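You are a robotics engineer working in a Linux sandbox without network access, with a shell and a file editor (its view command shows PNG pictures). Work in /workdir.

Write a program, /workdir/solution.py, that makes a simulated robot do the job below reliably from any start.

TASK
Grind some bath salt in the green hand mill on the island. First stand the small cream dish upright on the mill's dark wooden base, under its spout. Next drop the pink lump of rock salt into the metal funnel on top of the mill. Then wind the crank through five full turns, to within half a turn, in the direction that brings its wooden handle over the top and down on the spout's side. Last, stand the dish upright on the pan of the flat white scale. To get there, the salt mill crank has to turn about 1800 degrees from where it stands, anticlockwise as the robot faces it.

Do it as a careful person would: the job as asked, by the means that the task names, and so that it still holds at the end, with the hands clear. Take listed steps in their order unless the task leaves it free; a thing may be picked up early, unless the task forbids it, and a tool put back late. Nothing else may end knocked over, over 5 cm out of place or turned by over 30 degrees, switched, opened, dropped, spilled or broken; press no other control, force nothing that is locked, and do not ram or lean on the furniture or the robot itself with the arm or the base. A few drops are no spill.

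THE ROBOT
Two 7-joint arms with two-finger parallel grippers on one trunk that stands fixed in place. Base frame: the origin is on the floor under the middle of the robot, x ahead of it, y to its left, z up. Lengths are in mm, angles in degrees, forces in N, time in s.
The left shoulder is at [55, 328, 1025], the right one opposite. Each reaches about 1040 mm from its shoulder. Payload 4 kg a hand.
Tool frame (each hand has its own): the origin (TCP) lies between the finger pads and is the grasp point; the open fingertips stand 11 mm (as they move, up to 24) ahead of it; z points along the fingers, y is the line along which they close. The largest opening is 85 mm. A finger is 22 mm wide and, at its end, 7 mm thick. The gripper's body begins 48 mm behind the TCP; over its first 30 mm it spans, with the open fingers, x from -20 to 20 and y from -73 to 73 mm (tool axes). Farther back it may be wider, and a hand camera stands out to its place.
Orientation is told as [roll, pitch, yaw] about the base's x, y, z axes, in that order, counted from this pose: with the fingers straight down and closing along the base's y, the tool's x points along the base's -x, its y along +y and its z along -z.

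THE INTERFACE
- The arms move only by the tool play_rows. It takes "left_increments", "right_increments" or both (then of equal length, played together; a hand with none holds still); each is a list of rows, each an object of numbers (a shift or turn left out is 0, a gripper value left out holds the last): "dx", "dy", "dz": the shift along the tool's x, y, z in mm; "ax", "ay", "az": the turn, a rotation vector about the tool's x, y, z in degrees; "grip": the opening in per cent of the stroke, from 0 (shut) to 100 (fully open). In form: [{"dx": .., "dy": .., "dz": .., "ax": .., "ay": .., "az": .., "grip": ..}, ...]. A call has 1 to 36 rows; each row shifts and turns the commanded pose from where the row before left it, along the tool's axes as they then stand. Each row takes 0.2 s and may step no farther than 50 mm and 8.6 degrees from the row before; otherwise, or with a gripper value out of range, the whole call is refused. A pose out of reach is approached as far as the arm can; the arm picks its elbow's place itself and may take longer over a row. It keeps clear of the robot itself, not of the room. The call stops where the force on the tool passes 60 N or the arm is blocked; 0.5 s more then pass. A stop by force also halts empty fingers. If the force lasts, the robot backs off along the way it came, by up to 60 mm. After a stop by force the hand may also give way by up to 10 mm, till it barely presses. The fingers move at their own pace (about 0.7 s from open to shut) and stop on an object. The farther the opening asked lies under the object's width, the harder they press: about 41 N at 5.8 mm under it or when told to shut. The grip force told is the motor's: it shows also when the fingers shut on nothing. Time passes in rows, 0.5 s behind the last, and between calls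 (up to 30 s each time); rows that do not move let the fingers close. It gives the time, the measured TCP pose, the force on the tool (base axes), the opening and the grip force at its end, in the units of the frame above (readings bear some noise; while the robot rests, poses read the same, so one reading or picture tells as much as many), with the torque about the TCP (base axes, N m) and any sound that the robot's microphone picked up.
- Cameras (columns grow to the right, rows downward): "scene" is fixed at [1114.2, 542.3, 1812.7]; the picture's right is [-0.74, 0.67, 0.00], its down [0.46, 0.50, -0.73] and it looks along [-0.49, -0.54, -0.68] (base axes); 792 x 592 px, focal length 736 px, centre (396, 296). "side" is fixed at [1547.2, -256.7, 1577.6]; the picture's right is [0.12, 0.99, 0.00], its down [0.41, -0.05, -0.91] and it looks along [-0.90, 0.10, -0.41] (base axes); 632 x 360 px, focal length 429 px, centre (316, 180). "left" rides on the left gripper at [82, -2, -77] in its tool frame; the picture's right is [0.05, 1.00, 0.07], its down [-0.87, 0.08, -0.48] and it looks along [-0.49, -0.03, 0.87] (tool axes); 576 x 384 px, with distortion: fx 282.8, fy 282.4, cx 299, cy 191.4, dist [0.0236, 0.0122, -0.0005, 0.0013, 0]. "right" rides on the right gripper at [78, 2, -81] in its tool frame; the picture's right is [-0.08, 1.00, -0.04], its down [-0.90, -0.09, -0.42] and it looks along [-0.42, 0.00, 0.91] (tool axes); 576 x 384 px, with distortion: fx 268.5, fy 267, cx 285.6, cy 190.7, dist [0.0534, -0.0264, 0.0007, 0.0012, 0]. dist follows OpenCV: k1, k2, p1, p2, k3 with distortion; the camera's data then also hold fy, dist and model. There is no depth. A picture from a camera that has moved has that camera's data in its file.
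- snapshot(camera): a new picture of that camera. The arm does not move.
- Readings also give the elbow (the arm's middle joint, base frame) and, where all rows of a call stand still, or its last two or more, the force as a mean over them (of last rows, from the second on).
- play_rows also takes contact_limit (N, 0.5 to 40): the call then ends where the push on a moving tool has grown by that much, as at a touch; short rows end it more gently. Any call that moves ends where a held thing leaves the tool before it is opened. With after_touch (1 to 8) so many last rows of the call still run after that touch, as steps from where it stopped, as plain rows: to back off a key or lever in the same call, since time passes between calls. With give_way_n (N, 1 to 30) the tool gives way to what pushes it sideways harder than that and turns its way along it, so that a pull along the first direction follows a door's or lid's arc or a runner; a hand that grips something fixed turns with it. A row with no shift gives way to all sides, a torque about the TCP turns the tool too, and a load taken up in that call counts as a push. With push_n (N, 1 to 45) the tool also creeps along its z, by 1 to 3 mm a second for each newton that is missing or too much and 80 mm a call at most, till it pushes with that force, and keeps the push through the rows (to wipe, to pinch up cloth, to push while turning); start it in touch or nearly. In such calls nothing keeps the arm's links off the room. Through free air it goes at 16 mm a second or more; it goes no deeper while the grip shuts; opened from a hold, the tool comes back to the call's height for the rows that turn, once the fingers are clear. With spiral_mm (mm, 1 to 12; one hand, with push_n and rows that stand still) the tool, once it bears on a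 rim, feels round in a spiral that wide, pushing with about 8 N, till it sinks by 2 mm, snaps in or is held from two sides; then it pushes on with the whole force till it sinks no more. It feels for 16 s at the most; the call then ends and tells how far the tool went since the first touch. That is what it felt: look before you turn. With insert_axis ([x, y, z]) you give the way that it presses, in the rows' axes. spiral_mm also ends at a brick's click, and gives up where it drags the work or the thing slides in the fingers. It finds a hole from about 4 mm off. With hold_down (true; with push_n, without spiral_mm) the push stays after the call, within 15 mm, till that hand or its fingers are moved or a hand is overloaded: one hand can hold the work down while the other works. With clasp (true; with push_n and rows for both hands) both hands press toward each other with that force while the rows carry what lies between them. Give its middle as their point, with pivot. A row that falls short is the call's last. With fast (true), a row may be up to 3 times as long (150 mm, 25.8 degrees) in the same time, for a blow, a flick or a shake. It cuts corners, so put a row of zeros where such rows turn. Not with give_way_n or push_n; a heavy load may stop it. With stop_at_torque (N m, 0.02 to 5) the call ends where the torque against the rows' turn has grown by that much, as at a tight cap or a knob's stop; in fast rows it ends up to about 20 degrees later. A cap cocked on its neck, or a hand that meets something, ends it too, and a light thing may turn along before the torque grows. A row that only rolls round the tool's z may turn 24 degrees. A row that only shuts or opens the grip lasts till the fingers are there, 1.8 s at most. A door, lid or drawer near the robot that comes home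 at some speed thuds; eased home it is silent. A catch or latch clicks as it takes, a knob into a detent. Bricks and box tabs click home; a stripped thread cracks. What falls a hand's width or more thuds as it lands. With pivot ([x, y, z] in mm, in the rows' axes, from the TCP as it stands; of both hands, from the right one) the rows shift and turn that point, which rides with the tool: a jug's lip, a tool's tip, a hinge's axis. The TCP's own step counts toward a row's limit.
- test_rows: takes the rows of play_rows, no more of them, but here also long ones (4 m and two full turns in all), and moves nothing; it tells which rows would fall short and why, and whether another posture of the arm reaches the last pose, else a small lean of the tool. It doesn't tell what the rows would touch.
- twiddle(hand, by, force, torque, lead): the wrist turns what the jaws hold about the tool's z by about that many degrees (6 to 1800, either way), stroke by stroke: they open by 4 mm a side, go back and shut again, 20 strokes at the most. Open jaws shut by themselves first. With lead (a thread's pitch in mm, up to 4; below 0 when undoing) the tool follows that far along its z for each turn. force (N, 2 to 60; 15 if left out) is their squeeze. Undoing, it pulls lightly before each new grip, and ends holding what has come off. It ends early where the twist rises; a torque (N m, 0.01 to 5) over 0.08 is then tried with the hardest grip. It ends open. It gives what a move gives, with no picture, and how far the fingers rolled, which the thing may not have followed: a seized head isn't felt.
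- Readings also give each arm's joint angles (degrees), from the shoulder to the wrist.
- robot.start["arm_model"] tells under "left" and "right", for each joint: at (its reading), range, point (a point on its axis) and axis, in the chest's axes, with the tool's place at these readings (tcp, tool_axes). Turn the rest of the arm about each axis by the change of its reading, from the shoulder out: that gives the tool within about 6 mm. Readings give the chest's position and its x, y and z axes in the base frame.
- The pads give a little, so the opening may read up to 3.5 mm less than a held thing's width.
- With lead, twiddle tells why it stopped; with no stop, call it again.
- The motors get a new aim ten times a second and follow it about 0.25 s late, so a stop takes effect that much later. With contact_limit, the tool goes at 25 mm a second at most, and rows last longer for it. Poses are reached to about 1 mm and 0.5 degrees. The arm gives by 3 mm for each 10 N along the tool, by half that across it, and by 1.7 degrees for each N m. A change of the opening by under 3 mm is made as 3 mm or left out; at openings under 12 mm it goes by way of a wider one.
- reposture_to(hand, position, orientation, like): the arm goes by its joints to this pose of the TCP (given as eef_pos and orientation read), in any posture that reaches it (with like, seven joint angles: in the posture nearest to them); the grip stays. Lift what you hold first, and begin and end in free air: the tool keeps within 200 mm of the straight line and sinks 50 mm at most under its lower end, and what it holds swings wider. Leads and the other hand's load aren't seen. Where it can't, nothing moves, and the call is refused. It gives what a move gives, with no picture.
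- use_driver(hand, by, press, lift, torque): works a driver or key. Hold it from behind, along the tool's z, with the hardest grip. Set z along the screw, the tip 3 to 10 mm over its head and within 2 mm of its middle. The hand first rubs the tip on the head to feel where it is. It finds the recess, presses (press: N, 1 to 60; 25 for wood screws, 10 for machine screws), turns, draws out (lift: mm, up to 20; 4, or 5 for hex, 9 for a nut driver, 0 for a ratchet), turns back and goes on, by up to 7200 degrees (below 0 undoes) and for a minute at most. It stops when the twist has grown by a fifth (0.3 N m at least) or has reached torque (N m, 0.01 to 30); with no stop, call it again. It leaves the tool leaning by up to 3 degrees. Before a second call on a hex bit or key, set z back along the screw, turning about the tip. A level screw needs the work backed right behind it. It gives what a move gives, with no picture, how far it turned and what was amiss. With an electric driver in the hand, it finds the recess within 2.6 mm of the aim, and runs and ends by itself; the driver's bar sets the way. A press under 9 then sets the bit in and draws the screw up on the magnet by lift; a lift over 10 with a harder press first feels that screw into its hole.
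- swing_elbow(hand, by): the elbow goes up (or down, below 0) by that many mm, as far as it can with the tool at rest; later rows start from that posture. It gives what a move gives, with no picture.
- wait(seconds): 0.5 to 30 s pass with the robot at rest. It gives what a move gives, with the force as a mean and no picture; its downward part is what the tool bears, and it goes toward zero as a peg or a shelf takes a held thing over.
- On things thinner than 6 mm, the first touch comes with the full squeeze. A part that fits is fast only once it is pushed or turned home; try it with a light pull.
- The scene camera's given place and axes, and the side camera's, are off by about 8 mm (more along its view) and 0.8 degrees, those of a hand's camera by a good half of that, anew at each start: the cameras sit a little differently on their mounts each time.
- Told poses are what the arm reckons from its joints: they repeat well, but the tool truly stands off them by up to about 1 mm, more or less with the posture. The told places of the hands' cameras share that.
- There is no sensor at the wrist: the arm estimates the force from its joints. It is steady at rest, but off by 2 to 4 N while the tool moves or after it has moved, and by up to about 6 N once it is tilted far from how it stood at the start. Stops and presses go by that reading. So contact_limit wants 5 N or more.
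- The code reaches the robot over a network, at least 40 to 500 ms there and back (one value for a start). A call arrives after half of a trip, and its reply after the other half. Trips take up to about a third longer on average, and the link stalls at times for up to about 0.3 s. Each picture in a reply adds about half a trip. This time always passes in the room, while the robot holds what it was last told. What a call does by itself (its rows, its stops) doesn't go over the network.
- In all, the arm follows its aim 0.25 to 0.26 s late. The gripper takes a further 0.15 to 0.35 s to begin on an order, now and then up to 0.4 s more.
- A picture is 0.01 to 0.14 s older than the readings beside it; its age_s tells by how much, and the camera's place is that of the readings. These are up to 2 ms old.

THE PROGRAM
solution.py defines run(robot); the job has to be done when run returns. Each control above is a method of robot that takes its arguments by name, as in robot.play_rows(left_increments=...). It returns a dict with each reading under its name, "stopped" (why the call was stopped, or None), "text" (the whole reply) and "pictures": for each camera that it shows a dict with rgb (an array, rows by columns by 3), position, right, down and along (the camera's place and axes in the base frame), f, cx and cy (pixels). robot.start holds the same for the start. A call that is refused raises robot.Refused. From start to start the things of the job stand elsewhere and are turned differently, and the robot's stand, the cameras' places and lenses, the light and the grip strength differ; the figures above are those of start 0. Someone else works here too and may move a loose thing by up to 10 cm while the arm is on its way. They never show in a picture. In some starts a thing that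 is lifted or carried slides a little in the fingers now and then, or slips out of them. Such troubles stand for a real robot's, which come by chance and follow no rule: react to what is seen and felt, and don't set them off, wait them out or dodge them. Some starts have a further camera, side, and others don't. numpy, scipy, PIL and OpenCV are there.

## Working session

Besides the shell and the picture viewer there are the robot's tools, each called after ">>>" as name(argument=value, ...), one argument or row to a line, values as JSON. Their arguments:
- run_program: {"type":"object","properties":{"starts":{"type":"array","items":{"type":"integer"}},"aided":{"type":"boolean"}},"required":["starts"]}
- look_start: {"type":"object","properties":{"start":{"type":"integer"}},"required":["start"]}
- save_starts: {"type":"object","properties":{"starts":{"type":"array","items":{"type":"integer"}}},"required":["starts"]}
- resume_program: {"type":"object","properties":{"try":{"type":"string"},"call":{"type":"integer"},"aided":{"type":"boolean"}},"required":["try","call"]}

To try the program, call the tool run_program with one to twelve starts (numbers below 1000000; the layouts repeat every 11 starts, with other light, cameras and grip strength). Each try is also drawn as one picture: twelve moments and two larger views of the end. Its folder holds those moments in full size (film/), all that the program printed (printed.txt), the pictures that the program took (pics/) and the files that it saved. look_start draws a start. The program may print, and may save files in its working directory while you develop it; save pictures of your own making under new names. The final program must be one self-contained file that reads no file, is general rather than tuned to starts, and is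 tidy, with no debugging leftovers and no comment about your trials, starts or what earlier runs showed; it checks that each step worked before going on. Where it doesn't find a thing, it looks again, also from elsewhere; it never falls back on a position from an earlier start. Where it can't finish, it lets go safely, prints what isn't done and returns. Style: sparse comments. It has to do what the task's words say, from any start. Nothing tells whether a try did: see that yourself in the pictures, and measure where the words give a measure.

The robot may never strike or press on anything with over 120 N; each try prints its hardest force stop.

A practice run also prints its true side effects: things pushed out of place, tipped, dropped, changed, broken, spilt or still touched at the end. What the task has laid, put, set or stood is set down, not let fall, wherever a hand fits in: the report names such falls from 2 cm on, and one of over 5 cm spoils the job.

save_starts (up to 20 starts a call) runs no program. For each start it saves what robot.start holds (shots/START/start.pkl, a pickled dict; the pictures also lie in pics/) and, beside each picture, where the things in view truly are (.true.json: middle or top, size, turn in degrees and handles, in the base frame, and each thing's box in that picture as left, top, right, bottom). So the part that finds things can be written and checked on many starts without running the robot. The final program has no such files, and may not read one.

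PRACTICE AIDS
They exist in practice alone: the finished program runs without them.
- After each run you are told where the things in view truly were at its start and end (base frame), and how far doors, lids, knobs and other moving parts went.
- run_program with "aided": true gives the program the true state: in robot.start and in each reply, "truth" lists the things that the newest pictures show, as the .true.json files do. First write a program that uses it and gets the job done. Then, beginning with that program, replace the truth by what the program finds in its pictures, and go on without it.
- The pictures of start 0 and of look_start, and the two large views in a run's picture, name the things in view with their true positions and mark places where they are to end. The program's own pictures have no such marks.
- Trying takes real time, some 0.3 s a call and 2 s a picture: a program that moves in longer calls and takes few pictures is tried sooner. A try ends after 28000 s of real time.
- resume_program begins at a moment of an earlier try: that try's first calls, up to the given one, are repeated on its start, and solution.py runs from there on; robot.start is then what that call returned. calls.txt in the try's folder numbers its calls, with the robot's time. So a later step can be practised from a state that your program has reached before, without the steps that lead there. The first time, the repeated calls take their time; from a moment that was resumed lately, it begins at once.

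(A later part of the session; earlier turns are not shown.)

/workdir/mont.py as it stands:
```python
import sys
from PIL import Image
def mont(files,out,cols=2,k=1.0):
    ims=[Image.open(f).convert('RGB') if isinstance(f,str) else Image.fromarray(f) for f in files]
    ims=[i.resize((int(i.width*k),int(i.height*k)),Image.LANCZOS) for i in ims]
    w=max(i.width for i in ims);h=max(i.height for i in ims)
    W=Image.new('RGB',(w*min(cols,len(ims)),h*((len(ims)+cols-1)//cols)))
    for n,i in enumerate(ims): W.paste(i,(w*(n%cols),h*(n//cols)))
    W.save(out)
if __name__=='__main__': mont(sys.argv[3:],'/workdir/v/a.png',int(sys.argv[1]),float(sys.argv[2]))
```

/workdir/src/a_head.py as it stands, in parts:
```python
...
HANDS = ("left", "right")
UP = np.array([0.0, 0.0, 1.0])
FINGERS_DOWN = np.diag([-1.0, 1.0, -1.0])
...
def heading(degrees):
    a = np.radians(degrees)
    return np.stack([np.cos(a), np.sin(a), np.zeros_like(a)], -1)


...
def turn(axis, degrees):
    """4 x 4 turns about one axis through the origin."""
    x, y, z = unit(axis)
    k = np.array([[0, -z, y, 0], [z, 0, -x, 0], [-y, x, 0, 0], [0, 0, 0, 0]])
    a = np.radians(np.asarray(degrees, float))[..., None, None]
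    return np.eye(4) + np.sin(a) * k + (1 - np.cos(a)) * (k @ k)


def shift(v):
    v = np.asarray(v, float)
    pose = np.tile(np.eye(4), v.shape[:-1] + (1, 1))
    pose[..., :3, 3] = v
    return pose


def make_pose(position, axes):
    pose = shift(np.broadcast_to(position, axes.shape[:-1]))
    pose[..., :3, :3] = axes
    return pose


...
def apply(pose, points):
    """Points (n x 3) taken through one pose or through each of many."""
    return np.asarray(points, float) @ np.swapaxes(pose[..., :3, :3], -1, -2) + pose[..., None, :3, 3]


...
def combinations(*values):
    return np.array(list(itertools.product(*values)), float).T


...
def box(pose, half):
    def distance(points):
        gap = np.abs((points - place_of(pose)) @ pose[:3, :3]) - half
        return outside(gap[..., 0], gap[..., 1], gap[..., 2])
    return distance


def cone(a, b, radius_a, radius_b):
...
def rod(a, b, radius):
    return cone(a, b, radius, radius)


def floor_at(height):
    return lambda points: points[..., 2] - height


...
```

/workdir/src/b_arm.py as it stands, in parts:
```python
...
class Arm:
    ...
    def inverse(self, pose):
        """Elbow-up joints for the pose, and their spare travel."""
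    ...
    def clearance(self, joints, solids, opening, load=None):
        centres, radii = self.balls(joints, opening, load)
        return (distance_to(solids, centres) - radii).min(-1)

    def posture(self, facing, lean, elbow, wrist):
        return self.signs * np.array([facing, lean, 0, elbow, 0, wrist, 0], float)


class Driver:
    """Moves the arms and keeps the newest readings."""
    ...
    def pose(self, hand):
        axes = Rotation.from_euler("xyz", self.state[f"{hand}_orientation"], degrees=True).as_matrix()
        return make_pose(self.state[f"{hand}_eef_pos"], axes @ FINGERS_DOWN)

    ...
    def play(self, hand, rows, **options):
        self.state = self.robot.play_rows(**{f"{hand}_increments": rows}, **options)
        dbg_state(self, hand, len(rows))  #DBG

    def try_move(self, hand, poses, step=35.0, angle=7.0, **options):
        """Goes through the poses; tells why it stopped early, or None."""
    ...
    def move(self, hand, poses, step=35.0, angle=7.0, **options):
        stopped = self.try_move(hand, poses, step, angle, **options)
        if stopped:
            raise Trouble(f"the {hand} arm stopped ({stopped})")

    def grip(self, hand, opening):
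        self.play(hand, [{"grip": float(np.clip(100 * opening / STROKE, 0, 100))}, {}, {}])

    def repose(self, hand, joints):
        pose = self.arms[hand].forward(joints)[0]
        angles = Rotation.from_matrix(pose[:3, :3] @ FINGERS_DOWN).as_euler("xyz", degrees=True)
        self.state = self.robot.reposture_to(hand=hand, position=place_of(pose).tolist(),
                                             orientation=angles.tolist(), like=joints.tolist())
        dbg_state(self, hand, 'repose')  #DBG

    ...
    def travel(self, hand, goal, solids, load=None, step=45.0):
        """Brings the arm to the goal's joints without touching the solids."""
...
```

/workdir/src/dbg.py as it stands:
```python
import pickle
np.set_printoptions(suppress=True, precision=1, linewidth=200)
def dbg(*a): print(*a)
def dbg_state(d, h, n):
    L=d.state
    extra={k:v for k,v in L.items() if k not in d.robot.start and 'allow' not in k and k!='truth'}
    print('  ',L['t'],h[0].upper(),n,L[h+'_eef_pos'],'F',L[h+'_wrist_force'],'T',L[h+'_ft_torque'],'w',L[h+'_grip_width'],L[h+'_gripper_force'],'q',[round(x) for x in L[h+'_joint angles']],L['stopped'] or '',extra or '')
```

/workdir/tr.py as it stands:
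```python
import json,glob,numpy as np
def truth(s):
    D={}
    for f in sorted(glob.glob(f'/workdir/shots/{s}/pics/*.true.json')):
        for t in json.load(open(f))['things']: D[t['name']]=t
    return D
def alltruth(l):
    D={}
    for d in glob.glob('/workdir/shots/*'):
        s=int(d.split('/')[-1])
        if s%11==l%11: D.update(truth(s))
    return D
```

View /workdir/v/a.png

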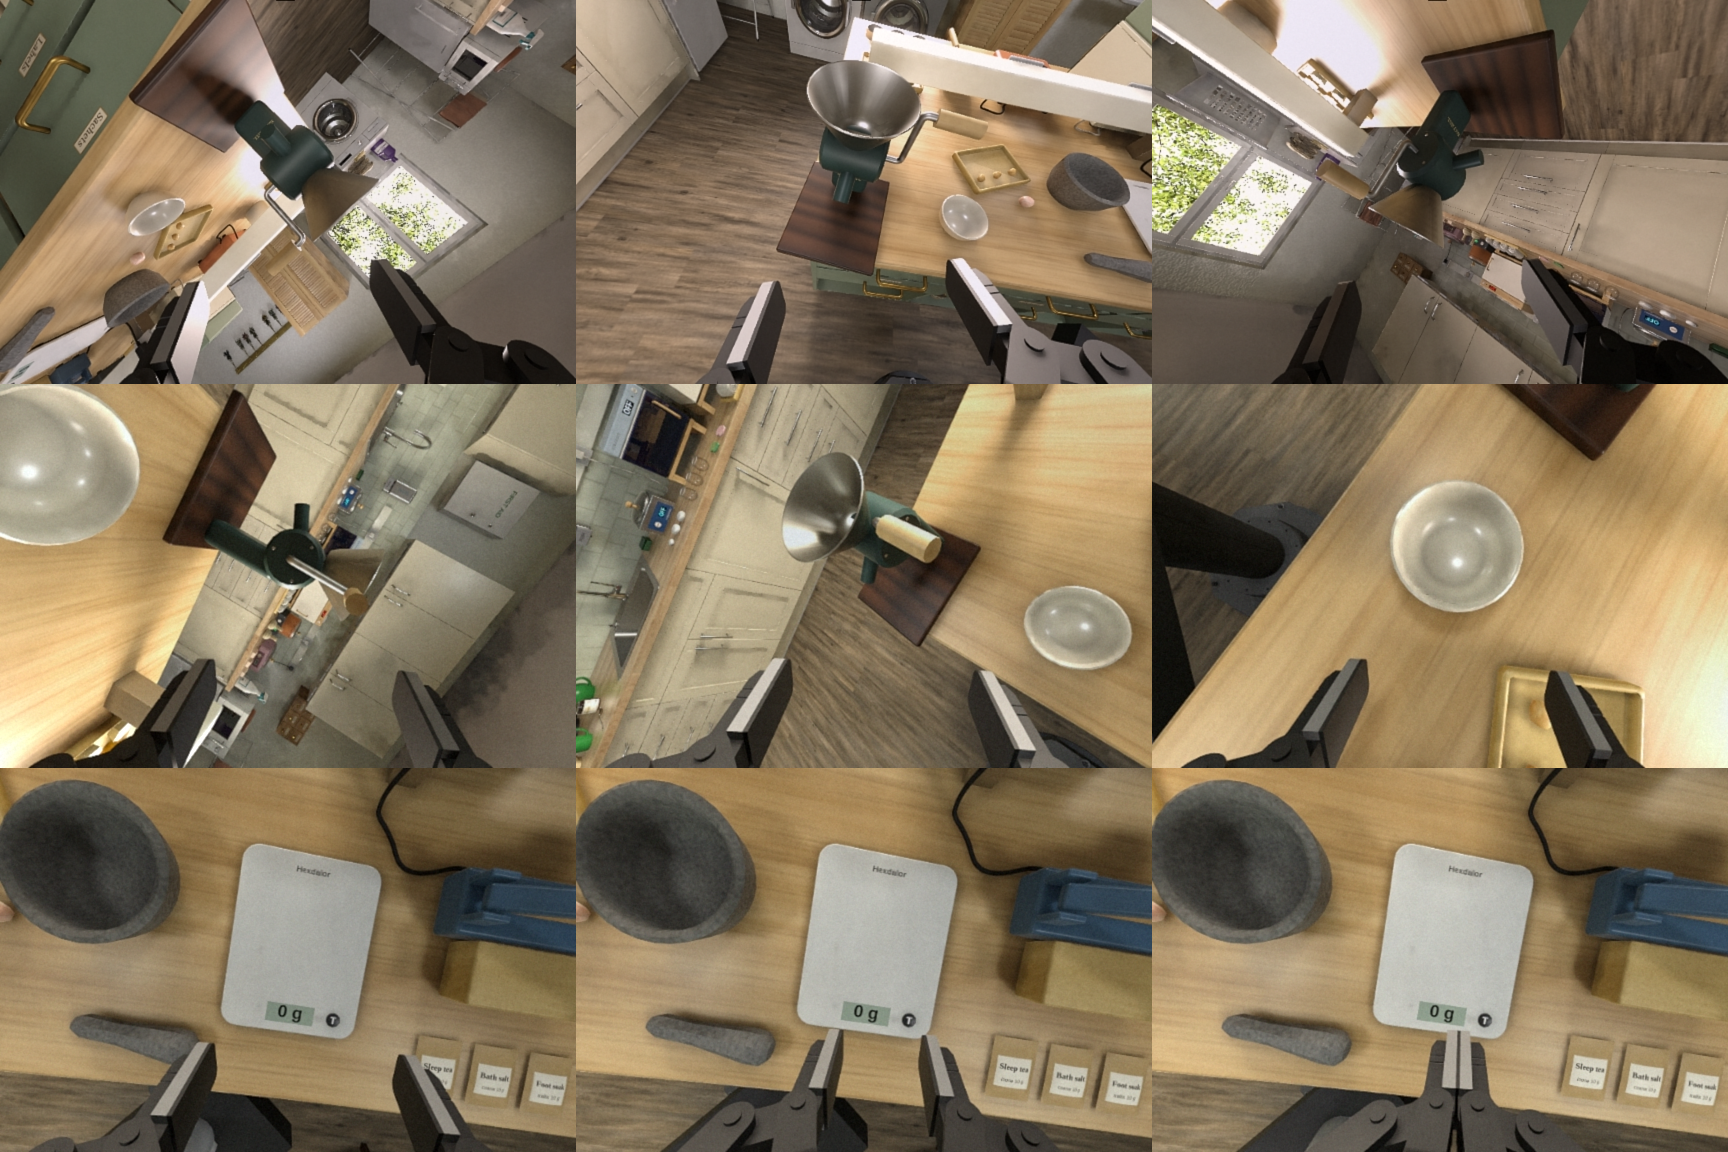

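```bash
cd /workdir && cat > rect.py <<'E'
import sys,pickle,json
exec(open('/workdir/src/a_head.py').read())
from mont import mont
def proj(p,X):
    C=(X-p['position'])@np.column_stack([p['right'],p['down'],p['along']])
    x,y=C[...,0]/C[...,2],C[...,1]/C[...,2]
    k1,k2,p1,p2,k3=p.get('dist',[0]*5); r=x*x+y*y; g=1+r*(k1+r*(k2+r*k3))
    return np.stack([p['cx']+p['f']*(x*g+2*p1*x*y+p2*(r+2*x*x)),p['cy']+p.get('fy',p['f'])*(y*g+p1*(r+2*y*y)+2*p2*x*y)],-1)-0.5
def rect(p,o,u,v,ur,vr,k=2.5,g=20,gam=.7):
    a=np.arange(ur[0],ur[1],1/k); b=np.arange(vr[1],vr[0],-1/k)
    X=o+a[None,:,None]*u+b[:,None,None]*v
    m=proj(p,X).astype(np.float32)
    im=cv2.remap(p['rgb'],m[...,0],m[...,1],cv2.INTER_CUBIC); im=(255*(im/255.)**gam).astype(np.uint8)
    ov=im.copy()
    for t in range(int(np.ceil(ur[0]/g)*g),ur[1],g):
        x=int((t-ur[0])*k); cv2.line(ov,(x,0),(x,9999),(0,255,255),1)
    for t in range(int(np.ceil(vr[0]/g)*g),vr[1],g):
        y=int((vr[1]-t)*k); cv2.line(ov,(0,y),(9999,y),(0,255,255),1)
    im=cv2.addWeighted(im,.75,ov,.25,0)
    for t in range(int(np.ceil(ur[0]/g)*g),ur[1],g): cv2.putText(im,str(t),(int((t-ur[0])*k)+1,12),0,.4,(255,0,0),1)
    for t in range(int(np.ceil(vr[0]/g)*g),vr[1],g): cv2.putText(im,str(t),(0,int((vr[1]-t)*k)-1),0,.4,(255,0,0),1)
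    return im
E
python3 -c "
from rect import *
S,T=pickle.load(open('runs/004_start2/shots.pkl','rb')); P={s['tag']:s['pic'] for s in S}
m=T['salt mill']; o=np.array([*m['centre'][:2],891]); X=heading(m['yaw']); Y=np.cross(UP,X)
mont([rect(P['side'],o,Y,UP,(-110,130),(-10,280)),rect(P['front'],o+40*Y,X,UP,(-80,160),(-10,280)),rect(P['front2'],o+242*UP,X,Y,(-80,160),(-100,150))],'v/a.png',3)
from PIL import Image
p=json.load(open('runs/002_start0/pics/022_right.json')); p['rgb']=np.array(Image.open('runs/002_start0/pics/022_right.png').convert('RGB'))
d=np.array(T['salt dish']['centre'])
s=T['herb scale pan']; X=heading(s['yaw']); Y=np.cross(UP,X)
mont([rect(p,np.array([604,-116,896]),np.array([0,1.,0]),UP,(-60,60),(-20,70),5,10,1),rect(P['dishtop'],d+20.5*UP,np.array([1,0,0.]),np.array([0,1.,0]),(-60,60),(-60,60),5,10,1),rect(P['scale'],np.array(s['top'])-18*Y,X,Y,(-120,120),(-120,120))],'v/b.png',3)
"
```

```text
(no output)
```

View /workdir/v/a.png

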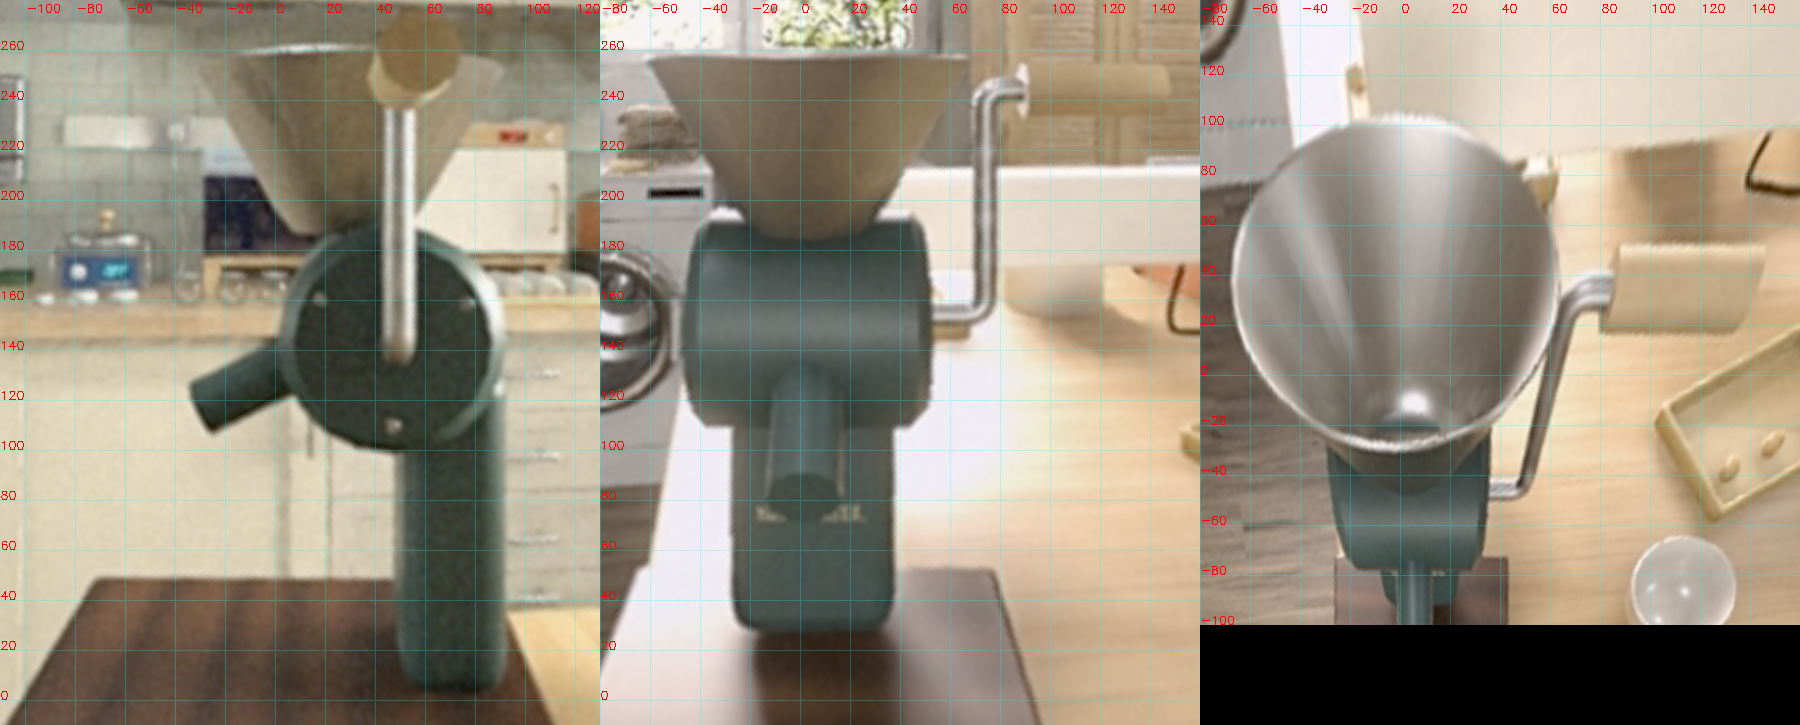

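View /workdir/v/b.png

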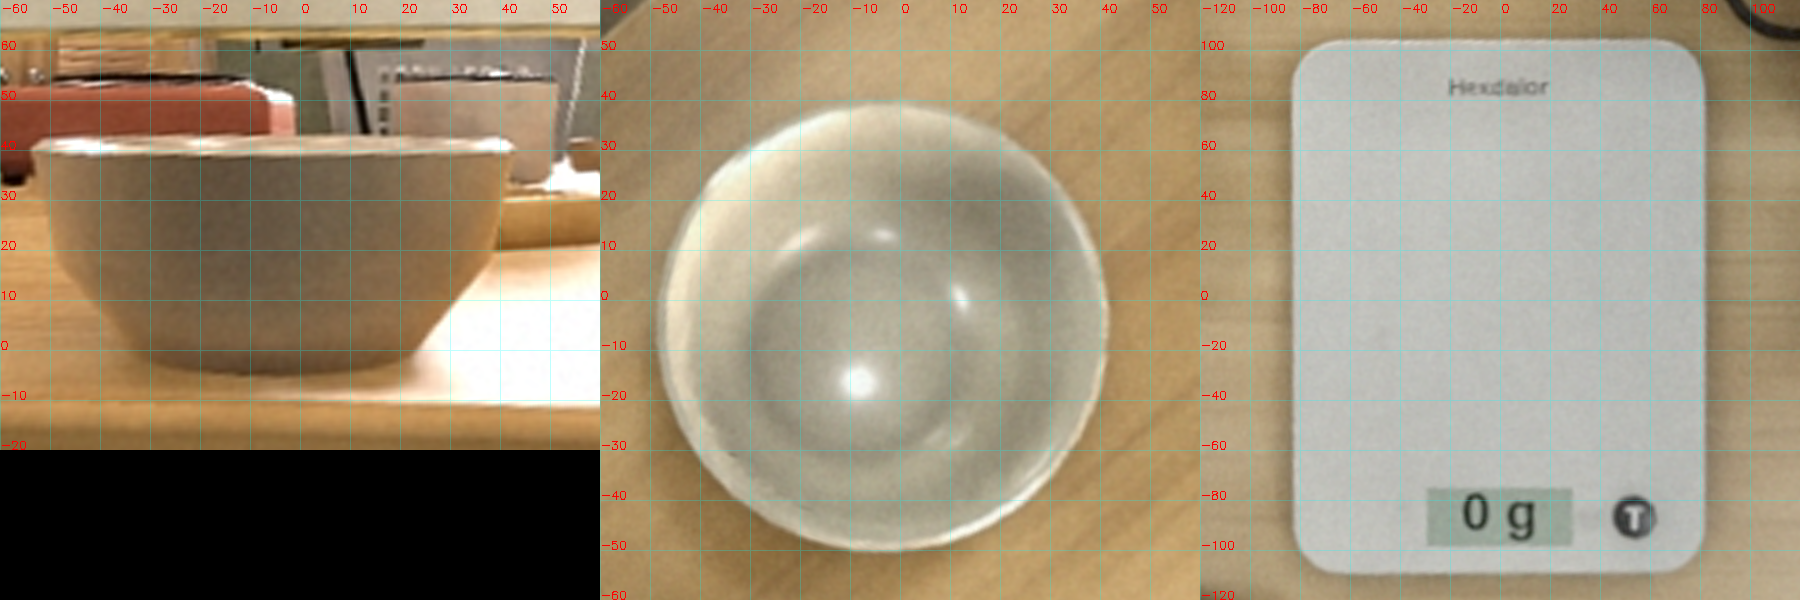

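```bash
cd /workdir && python3 -c "
from rect import *
from tr import *
ims=[]
for z in (0,150):
    acc=[]
    for s in (1,4,6,10,12,13,14,15,17,18,19,0,2,9):
        D=alltruth(s); p=pickle.load(open(f'shots/{s}/start.pkl','rb'))['pictures']['scene']
        sc=D['herb scale pan']; X=heading(sc['yaw']); Y=np.cross(UP,X); o=np.array(sc['top'])-18*Y-18*UP
        acc.append(rect(p,o+z*UP,X,Y,(-900,400),(-250,450),.7,50,1))
    ims.append(np.median(acc,0).astype(np.uint8))
mont(ims,'v/a.png',2)
acc=[];acc2=[]
for s in range(20):
    d=pickle.load(open(f'shots/{s}/start.pkl','rb'))
    for h in HANDS:
        p=d['pictures'][h]; R=Rotation.from_euler('xyz',d[h+'_orientation'],degrees=True).as_matrix()@FINGERS_DOWN; o=np.array(d[h+'_eef_pos'])
        acc.append(rect(p,o+11*R[:,0],R[:,1],R[:,2],(-80,80),(-60,40),7,10,.7))
mont([np.mean(acc,0).astype(np.uint8),acc[1],acc[4],acc[8]],'v/b.png',2,.8)
"
```

```text
(no output)
```

View /workdir/v/a.png

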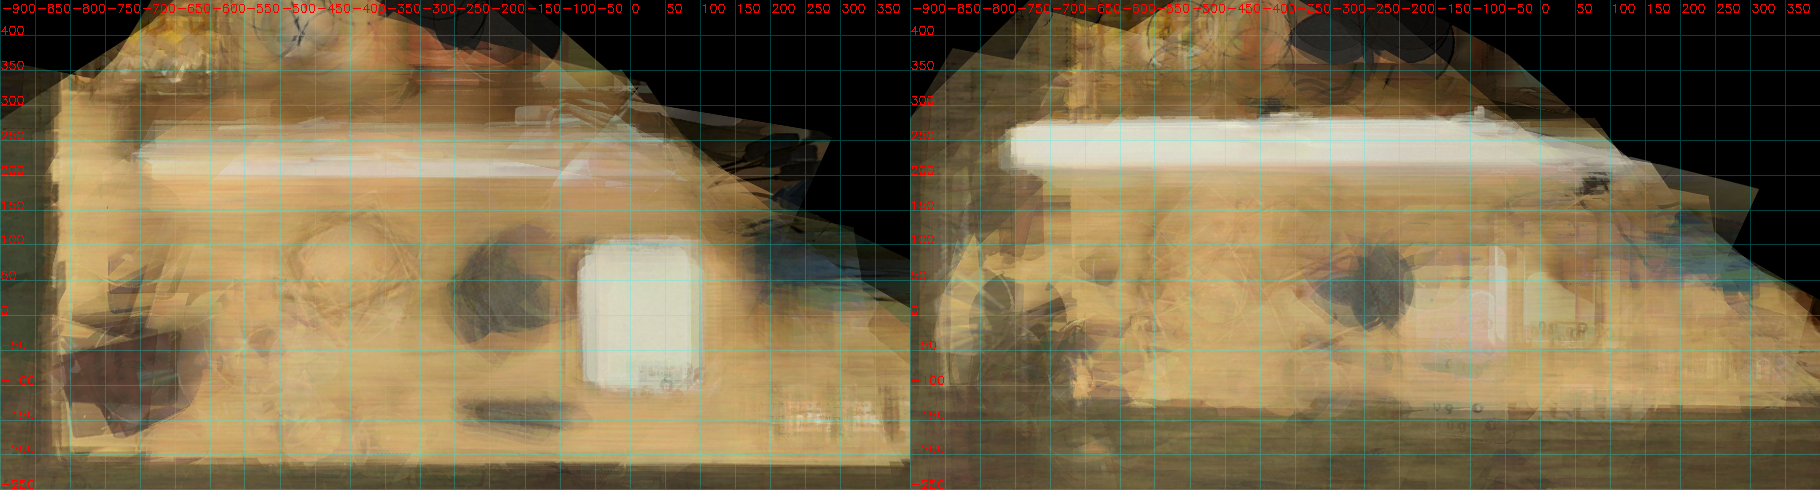

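View /workdir/v/b.png

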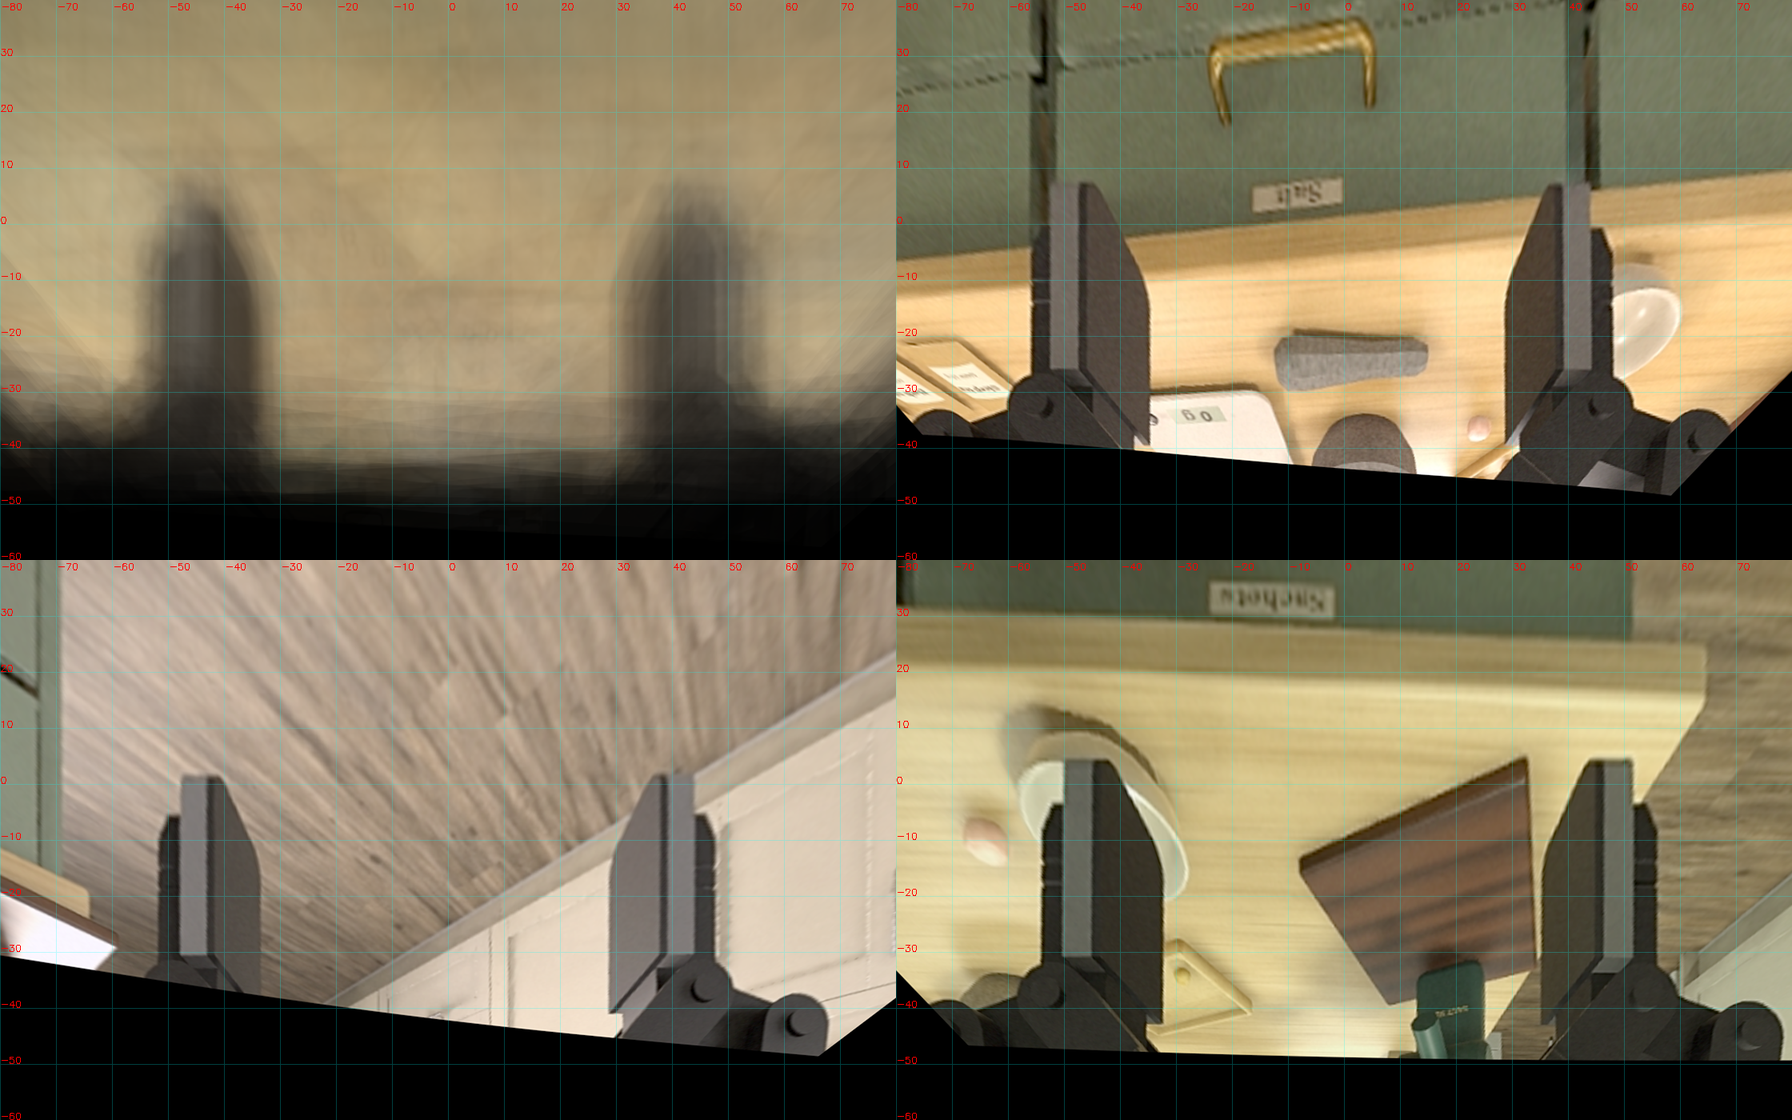

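```bash
cd /workdir && cat > src/e4.py <<'E'
def truth(robot,cams=('scene','side')):
    T={}
    for c in cams: T.update({t['name']:t for t in robot.snapshot(camera=c)['truth']})
    return T
def rim_grasp(az,lean,flip,flare=12):
    a=math.radians(flare); z=np.array([-math.sin(a),0,-math.cos(a)]); y=np.array([math.cos(a),0,-math.sin(a)])
    wall=make_pose([43.5,0,33],np.column_stack([np.cross(y,z),y,z]))
    return turn(UP,az)@wall@turn([0,1,0],lean)@turn(UP,flip)@shift([0,0,-12])
def run(robot):
    d=Driver(robot); shots=[]
    T={t['name']:t for t in robot.start['truth']}
    def snap(h,tag):
        r=robot.snapshot(camera=h); shots.append(dict(tag=tag,cam=h,pic=r['pictures'][h],tool=d.pose(h) if h in HANDS else None))
        D={t['name']:t for t in r['truth']}
        print(tag,[(n,D[n]['centre'],D[n].get('yaw'),D[n].get('tilt'),D[n].get('now')) for n in ('salt dish','rock salt lump','salt mill','salt mill crank') if n in D])
        return D
    m=T['salt mill']; zt=m['foot_top_z'][0]; M=shift([*m['centre'][:2],zt])@turn(UP,m['yaw'])
    P=lambda *p: apply(M,[p])[0]
    body=[floor_at(zt-10),box(M@shift([0,0,3]),[85,100,3]),box(M@shift([0,62,80]),[31,20,72]),rod(P(-47,40,152),P(47,40,152),41),cone(P(0,26,185),P(0,26,258),24,63),rod(P(0,10,141),P(0,-35,118),12),rod(P(40,40,152),P(77,40,152),6)]
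    solids=body+[rod(P(68,40,242),P(145,40,242),12),rod(P(72,40,152),P(72,40,242),6)]
    for h,sg in zip(HANDS,(1,-1)):
        d.move(h,[shift([-45,0,120])@d.pose(h)])
        d.repose(h,d.arms[h].posture(15*sg,8,55,95))
    try:
        # touch test
        h='right'; arm=d.arms[h]
        spot=np.array([440,-400,zt+60]); A=make_pose(spot,np.diag([1.,-1,-1]))
        d.travel(h,arm.inverse(A)[0],solids)
        for w in (0,85):
            d.grip(h,w)
            print('touch',w,d.try_move(h,[shift([0,0,-60])@A],2,contact_limit=6)); print('above',d.pose(h)[2,3]-zt)
            for k in range(3): d.play(h,[{},{}])
            for k in range(5): d.play(h,[{'dz':-1},{},{}])
            d.move(h,[A])
        d.travel(h,arm.posture(-25,8,55,95),solids)
        h='left'; arm=d.arms[h]
        a=np.array([*T['salt dish']['centre'][:2],zt]); b=P(0,-43,16)
        az,lean,flip=combinations(range(0,360,15),range(-45,46,15),(0,180)); G=rim_grasp(az,lean,flip)
        sc=[]
        for p in (a,b):
            q,sp=arm.inverse(shift(p)@G); sc.append(np.minimum(np.minimum(sp,arm.clearance(q,solids,32)),20)+3*G[:,2,0]-np.abs(lean)/20)
        i=(sc[0]+sc[1]).argmax(); print(az[i],lean[i],flip[i],sc[0][i],sc[1][i]); G=G[i]; back=shift([0,0,-50])
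        d.grip(h,32); d.travel(h,arm.inverse(shift(a)@G@back)[0],solids+[rod(a,a+41*UP,47)]); D=snap(h,'pre')
        a=np.array([*D['salt dish']['centre'][:2],zt]); d.move(h,[shift(a)@G@back])
        d.move(h,[shift(a)@G],10); snap(h,'at'); d.grip(h,0); snap(h,'gripped'); d.move(h,[shift(a+35*UP)@G],10); snap(h,'lifted')
        d.move(h,[shift(b+20*UP)@G],20); snap(h,'over'); print(d.try_move(h,[shift(b-6*UP)@G],1.5,contact_limit=5)); snap(h,'down'); d.grip(h,32); d.move(h,[shift(b)@G@back],10); snap(h,'placed')
        solids.append(rod(b,b+41*UP,47)); body.append(solids[-1])
        d.travel(h,arm.posture(25,8,55,95),solids)
        h='right'; arm=d.arms[h]
        l=np.array(T['rock salt lump']['centre']); A=make_pose([l[0],l[1],zt+27],np.diag([1.,-1,-1]))@turn(UP,30)
        d.grip(h,45); d.travel(h,arm.inverse(A@back)[0],solids); D=snap(h,'lump'); A[:2,3]=D['rock salt lump']['centre'][:2]
        d.move(h,[A@back,A],10); d.grip(h,15); snap(h,'lumpg'); d.move(h,[A@back],10)
        az,tl=combinations(range(0,360,15),(20,30,40,50)); F=shift(P(0,26,245))@turn(UP,az)@turn([0,1,0],-tl)@make_pose([0,0,0],np.diag([1.,-1,-1]))@shift([0,0,-16])
        q,sp=arm.inverse(F); i=(np.minimum(sp,15)-tl/10).argmax(); F=F[i]
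        d.travel(h,arm.inverse(F@back)[0],solids); snap(h,'overfunnel'); d.move(h,[F],10); d.grip(h,40); d.move(h,[F@back],10); snap(h,'dropped')
        tl,roll,flip=combinations(range(20,71,10),range(-60,61,15),(0,180))
        R=M@turn([1,0,0],roll)@turn([0,1,0],tl)@make_pose([0,0,0],FINGERS_DOWN)@turn(UP,flip); R[:,:3,3]=0
        def H(th): return apply(M@shift([120,40,152])@turn([1,0,0],th),[[0,0,90]])[...,0,:]
        C=shift(H(np.arange(0,360,30.)))[None]@R[:,None]@shift([0,0,-3])
        q,sp=arm.inverse(C); cl=arm.clearance(q,body+[rod(P(67,40,152),P(77,40,152),96)],22)
        s=np.minimum(sp.min(1),cl.min(1))+R[:,2,0]; i=s.argmax(); print('crank',tl[i],roll[i],flip[i],sp[i].min(),cl[i].min()); R=R[i]@shift([0,0,-3])
        d.grip(h,60); d.travel(h,arm.inverse(shift(H(0.))@R@back)[0],solids); snap(h,'prehandle'); d.move(h,[shift(H(0.))@R],10); snap(h,'athandle'); d.grip(h,18)
        th=0
        for stp in [45]*8+[90]*4+[360]*3:
            d.move(h,shift(H(np.linspace(th,th+stp,math.ceil(stp/10)+1)[1:]))@R); th+=stp
            if th%360==0: snap(h,'turn%d'%th)
        d.grip(h,60); d.move(h,[shift(H(0.))@R@back],10); snap(h,'released')
        d.travel(h,arm.posture(-25,8,55,95),solids)
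        h='left'; arm=d.arms[h]
        d.travel(h,arm.inverse(shift(b)@G@back)[0],solids); print(snap(h,'salt').keys())
    except Trouble as e: print(e)
    pickle.dump((shots,T),open('shots.pkl','wb'))
    print(' '*3000)
E
cat src/a_head.py src/b_arm.py src/dbg.py src/e4.py > solution.py
```

```text
(no output)
```

>>> run_program(
  starts=[2],
  aided=true,
)

```text
start 2: the program ran to its end; ended at 164 s after 81 calls; force stops 0; side effects: mill crank is still touched; picture: runs/005_start2/film.png
truly, at the start (base frame, mm): salt dish middle [543.0, -305.0, 912.0], turned 116.0 degrees; stand under the mill's chute top [687.0, -93.0, 907.0], turned -145.0 degrees; rock salt lump middle [463.0, -487.0, 901.0], turned -137.0 degrees; salt mill middle [711.0, -128.0, 1020.0], turned -145.0 degrees; salt mill crank middle [653.0, -217.0, 1119.0], turned to 0.0 degrees (shut 0.0, open 360.0); herb scale pan top [231.0, -739.0, 909.0], turned -139.0 degrees; granite pestle middle [258.0, -503.0, 909.0], turned 39.0 degrees; resin tear middle [569.0, -449.0, 904.0], turned 95.0 degrees; resin tear middle [550.0, -493.0, 904.0], turned 90.0 degrees; resin tear middle [530.0, -536.0, 904.0], turned 121.0 degrees; lump tray middle [572.0, -503.0, 900.0], turned -115.0 degrees; granite mortar middle [404.0, -618.0, 927.0], turned 41.0 degrees
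truly, at the end (base frame, mm): salt dish middle [687.0, -91.0, 928.0], turned 116.0 degrees; stand under the mill's chute top [685.0, -92.0, 907.0], turned -146.0 degrees; rock salt lump middle [713.0, -145.0, 1094.0], turned -124.0 degrees; salt mill middle [709.0, -128.0, 1020.0], turned -146.0 degrees; salt mill crank middle [666.0, -241.0, 975.0], turned to 923.9 degrees (shut 0.0, open 360.0); herb scale pan top [231.0, -739.0, 909.0], turned -139.0 degrees; resin tear middle [569.0, -449.0, 904.0], turned 95.0 degrees; sachets drawer middle [623.0, -299.0, 731.0], slid to 0.0 (shut 0.0, open 274.0); resin tear middle [550.0, -493.0, 904.0], turned 90.0 degrees; lump tray middle [572.0, -503.0, 900.0], turned -115.0 degrees; resin tear middle [530.0, -536.0, 904.0], turned 121.0 degrees; labels drawer middle [624.0, -300.0, 545.0], slid to -0.0 (shut 0.0, open 274.0); shea butter block middle [918.0, -582.0, 906.0], turned 89.0 degrees; shea butter block middle [963.0, -543.0, 906.0], turned 70.0 degrees; shea butter block middle [1008.0, -503.0, 906.0], turned 88.0 degrees; hot plate plug middle [699.0, -681.0, 1017.0], turned 41.0 degrees
truly, parts that move: salt mill crank turns from 0 (shut) to 360 (open) degrees: 0 at the start, -0.2 to 923.9 on the way, 923.9 at the end; sachets drawer slides from 0 (shut) to 274 (open) mm: 0 at the start, 0 to 0 on the way, 0 at the end; salt drawer slides from 0 (shut) to 274 (open) mm: 0 at the start, 0 to 0 on the way, 0 at the end; labels drawer slides from 0 (shut) to 274 (open) mm: -0 at the start, -0 to -0 on the way, -0 at the end
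```

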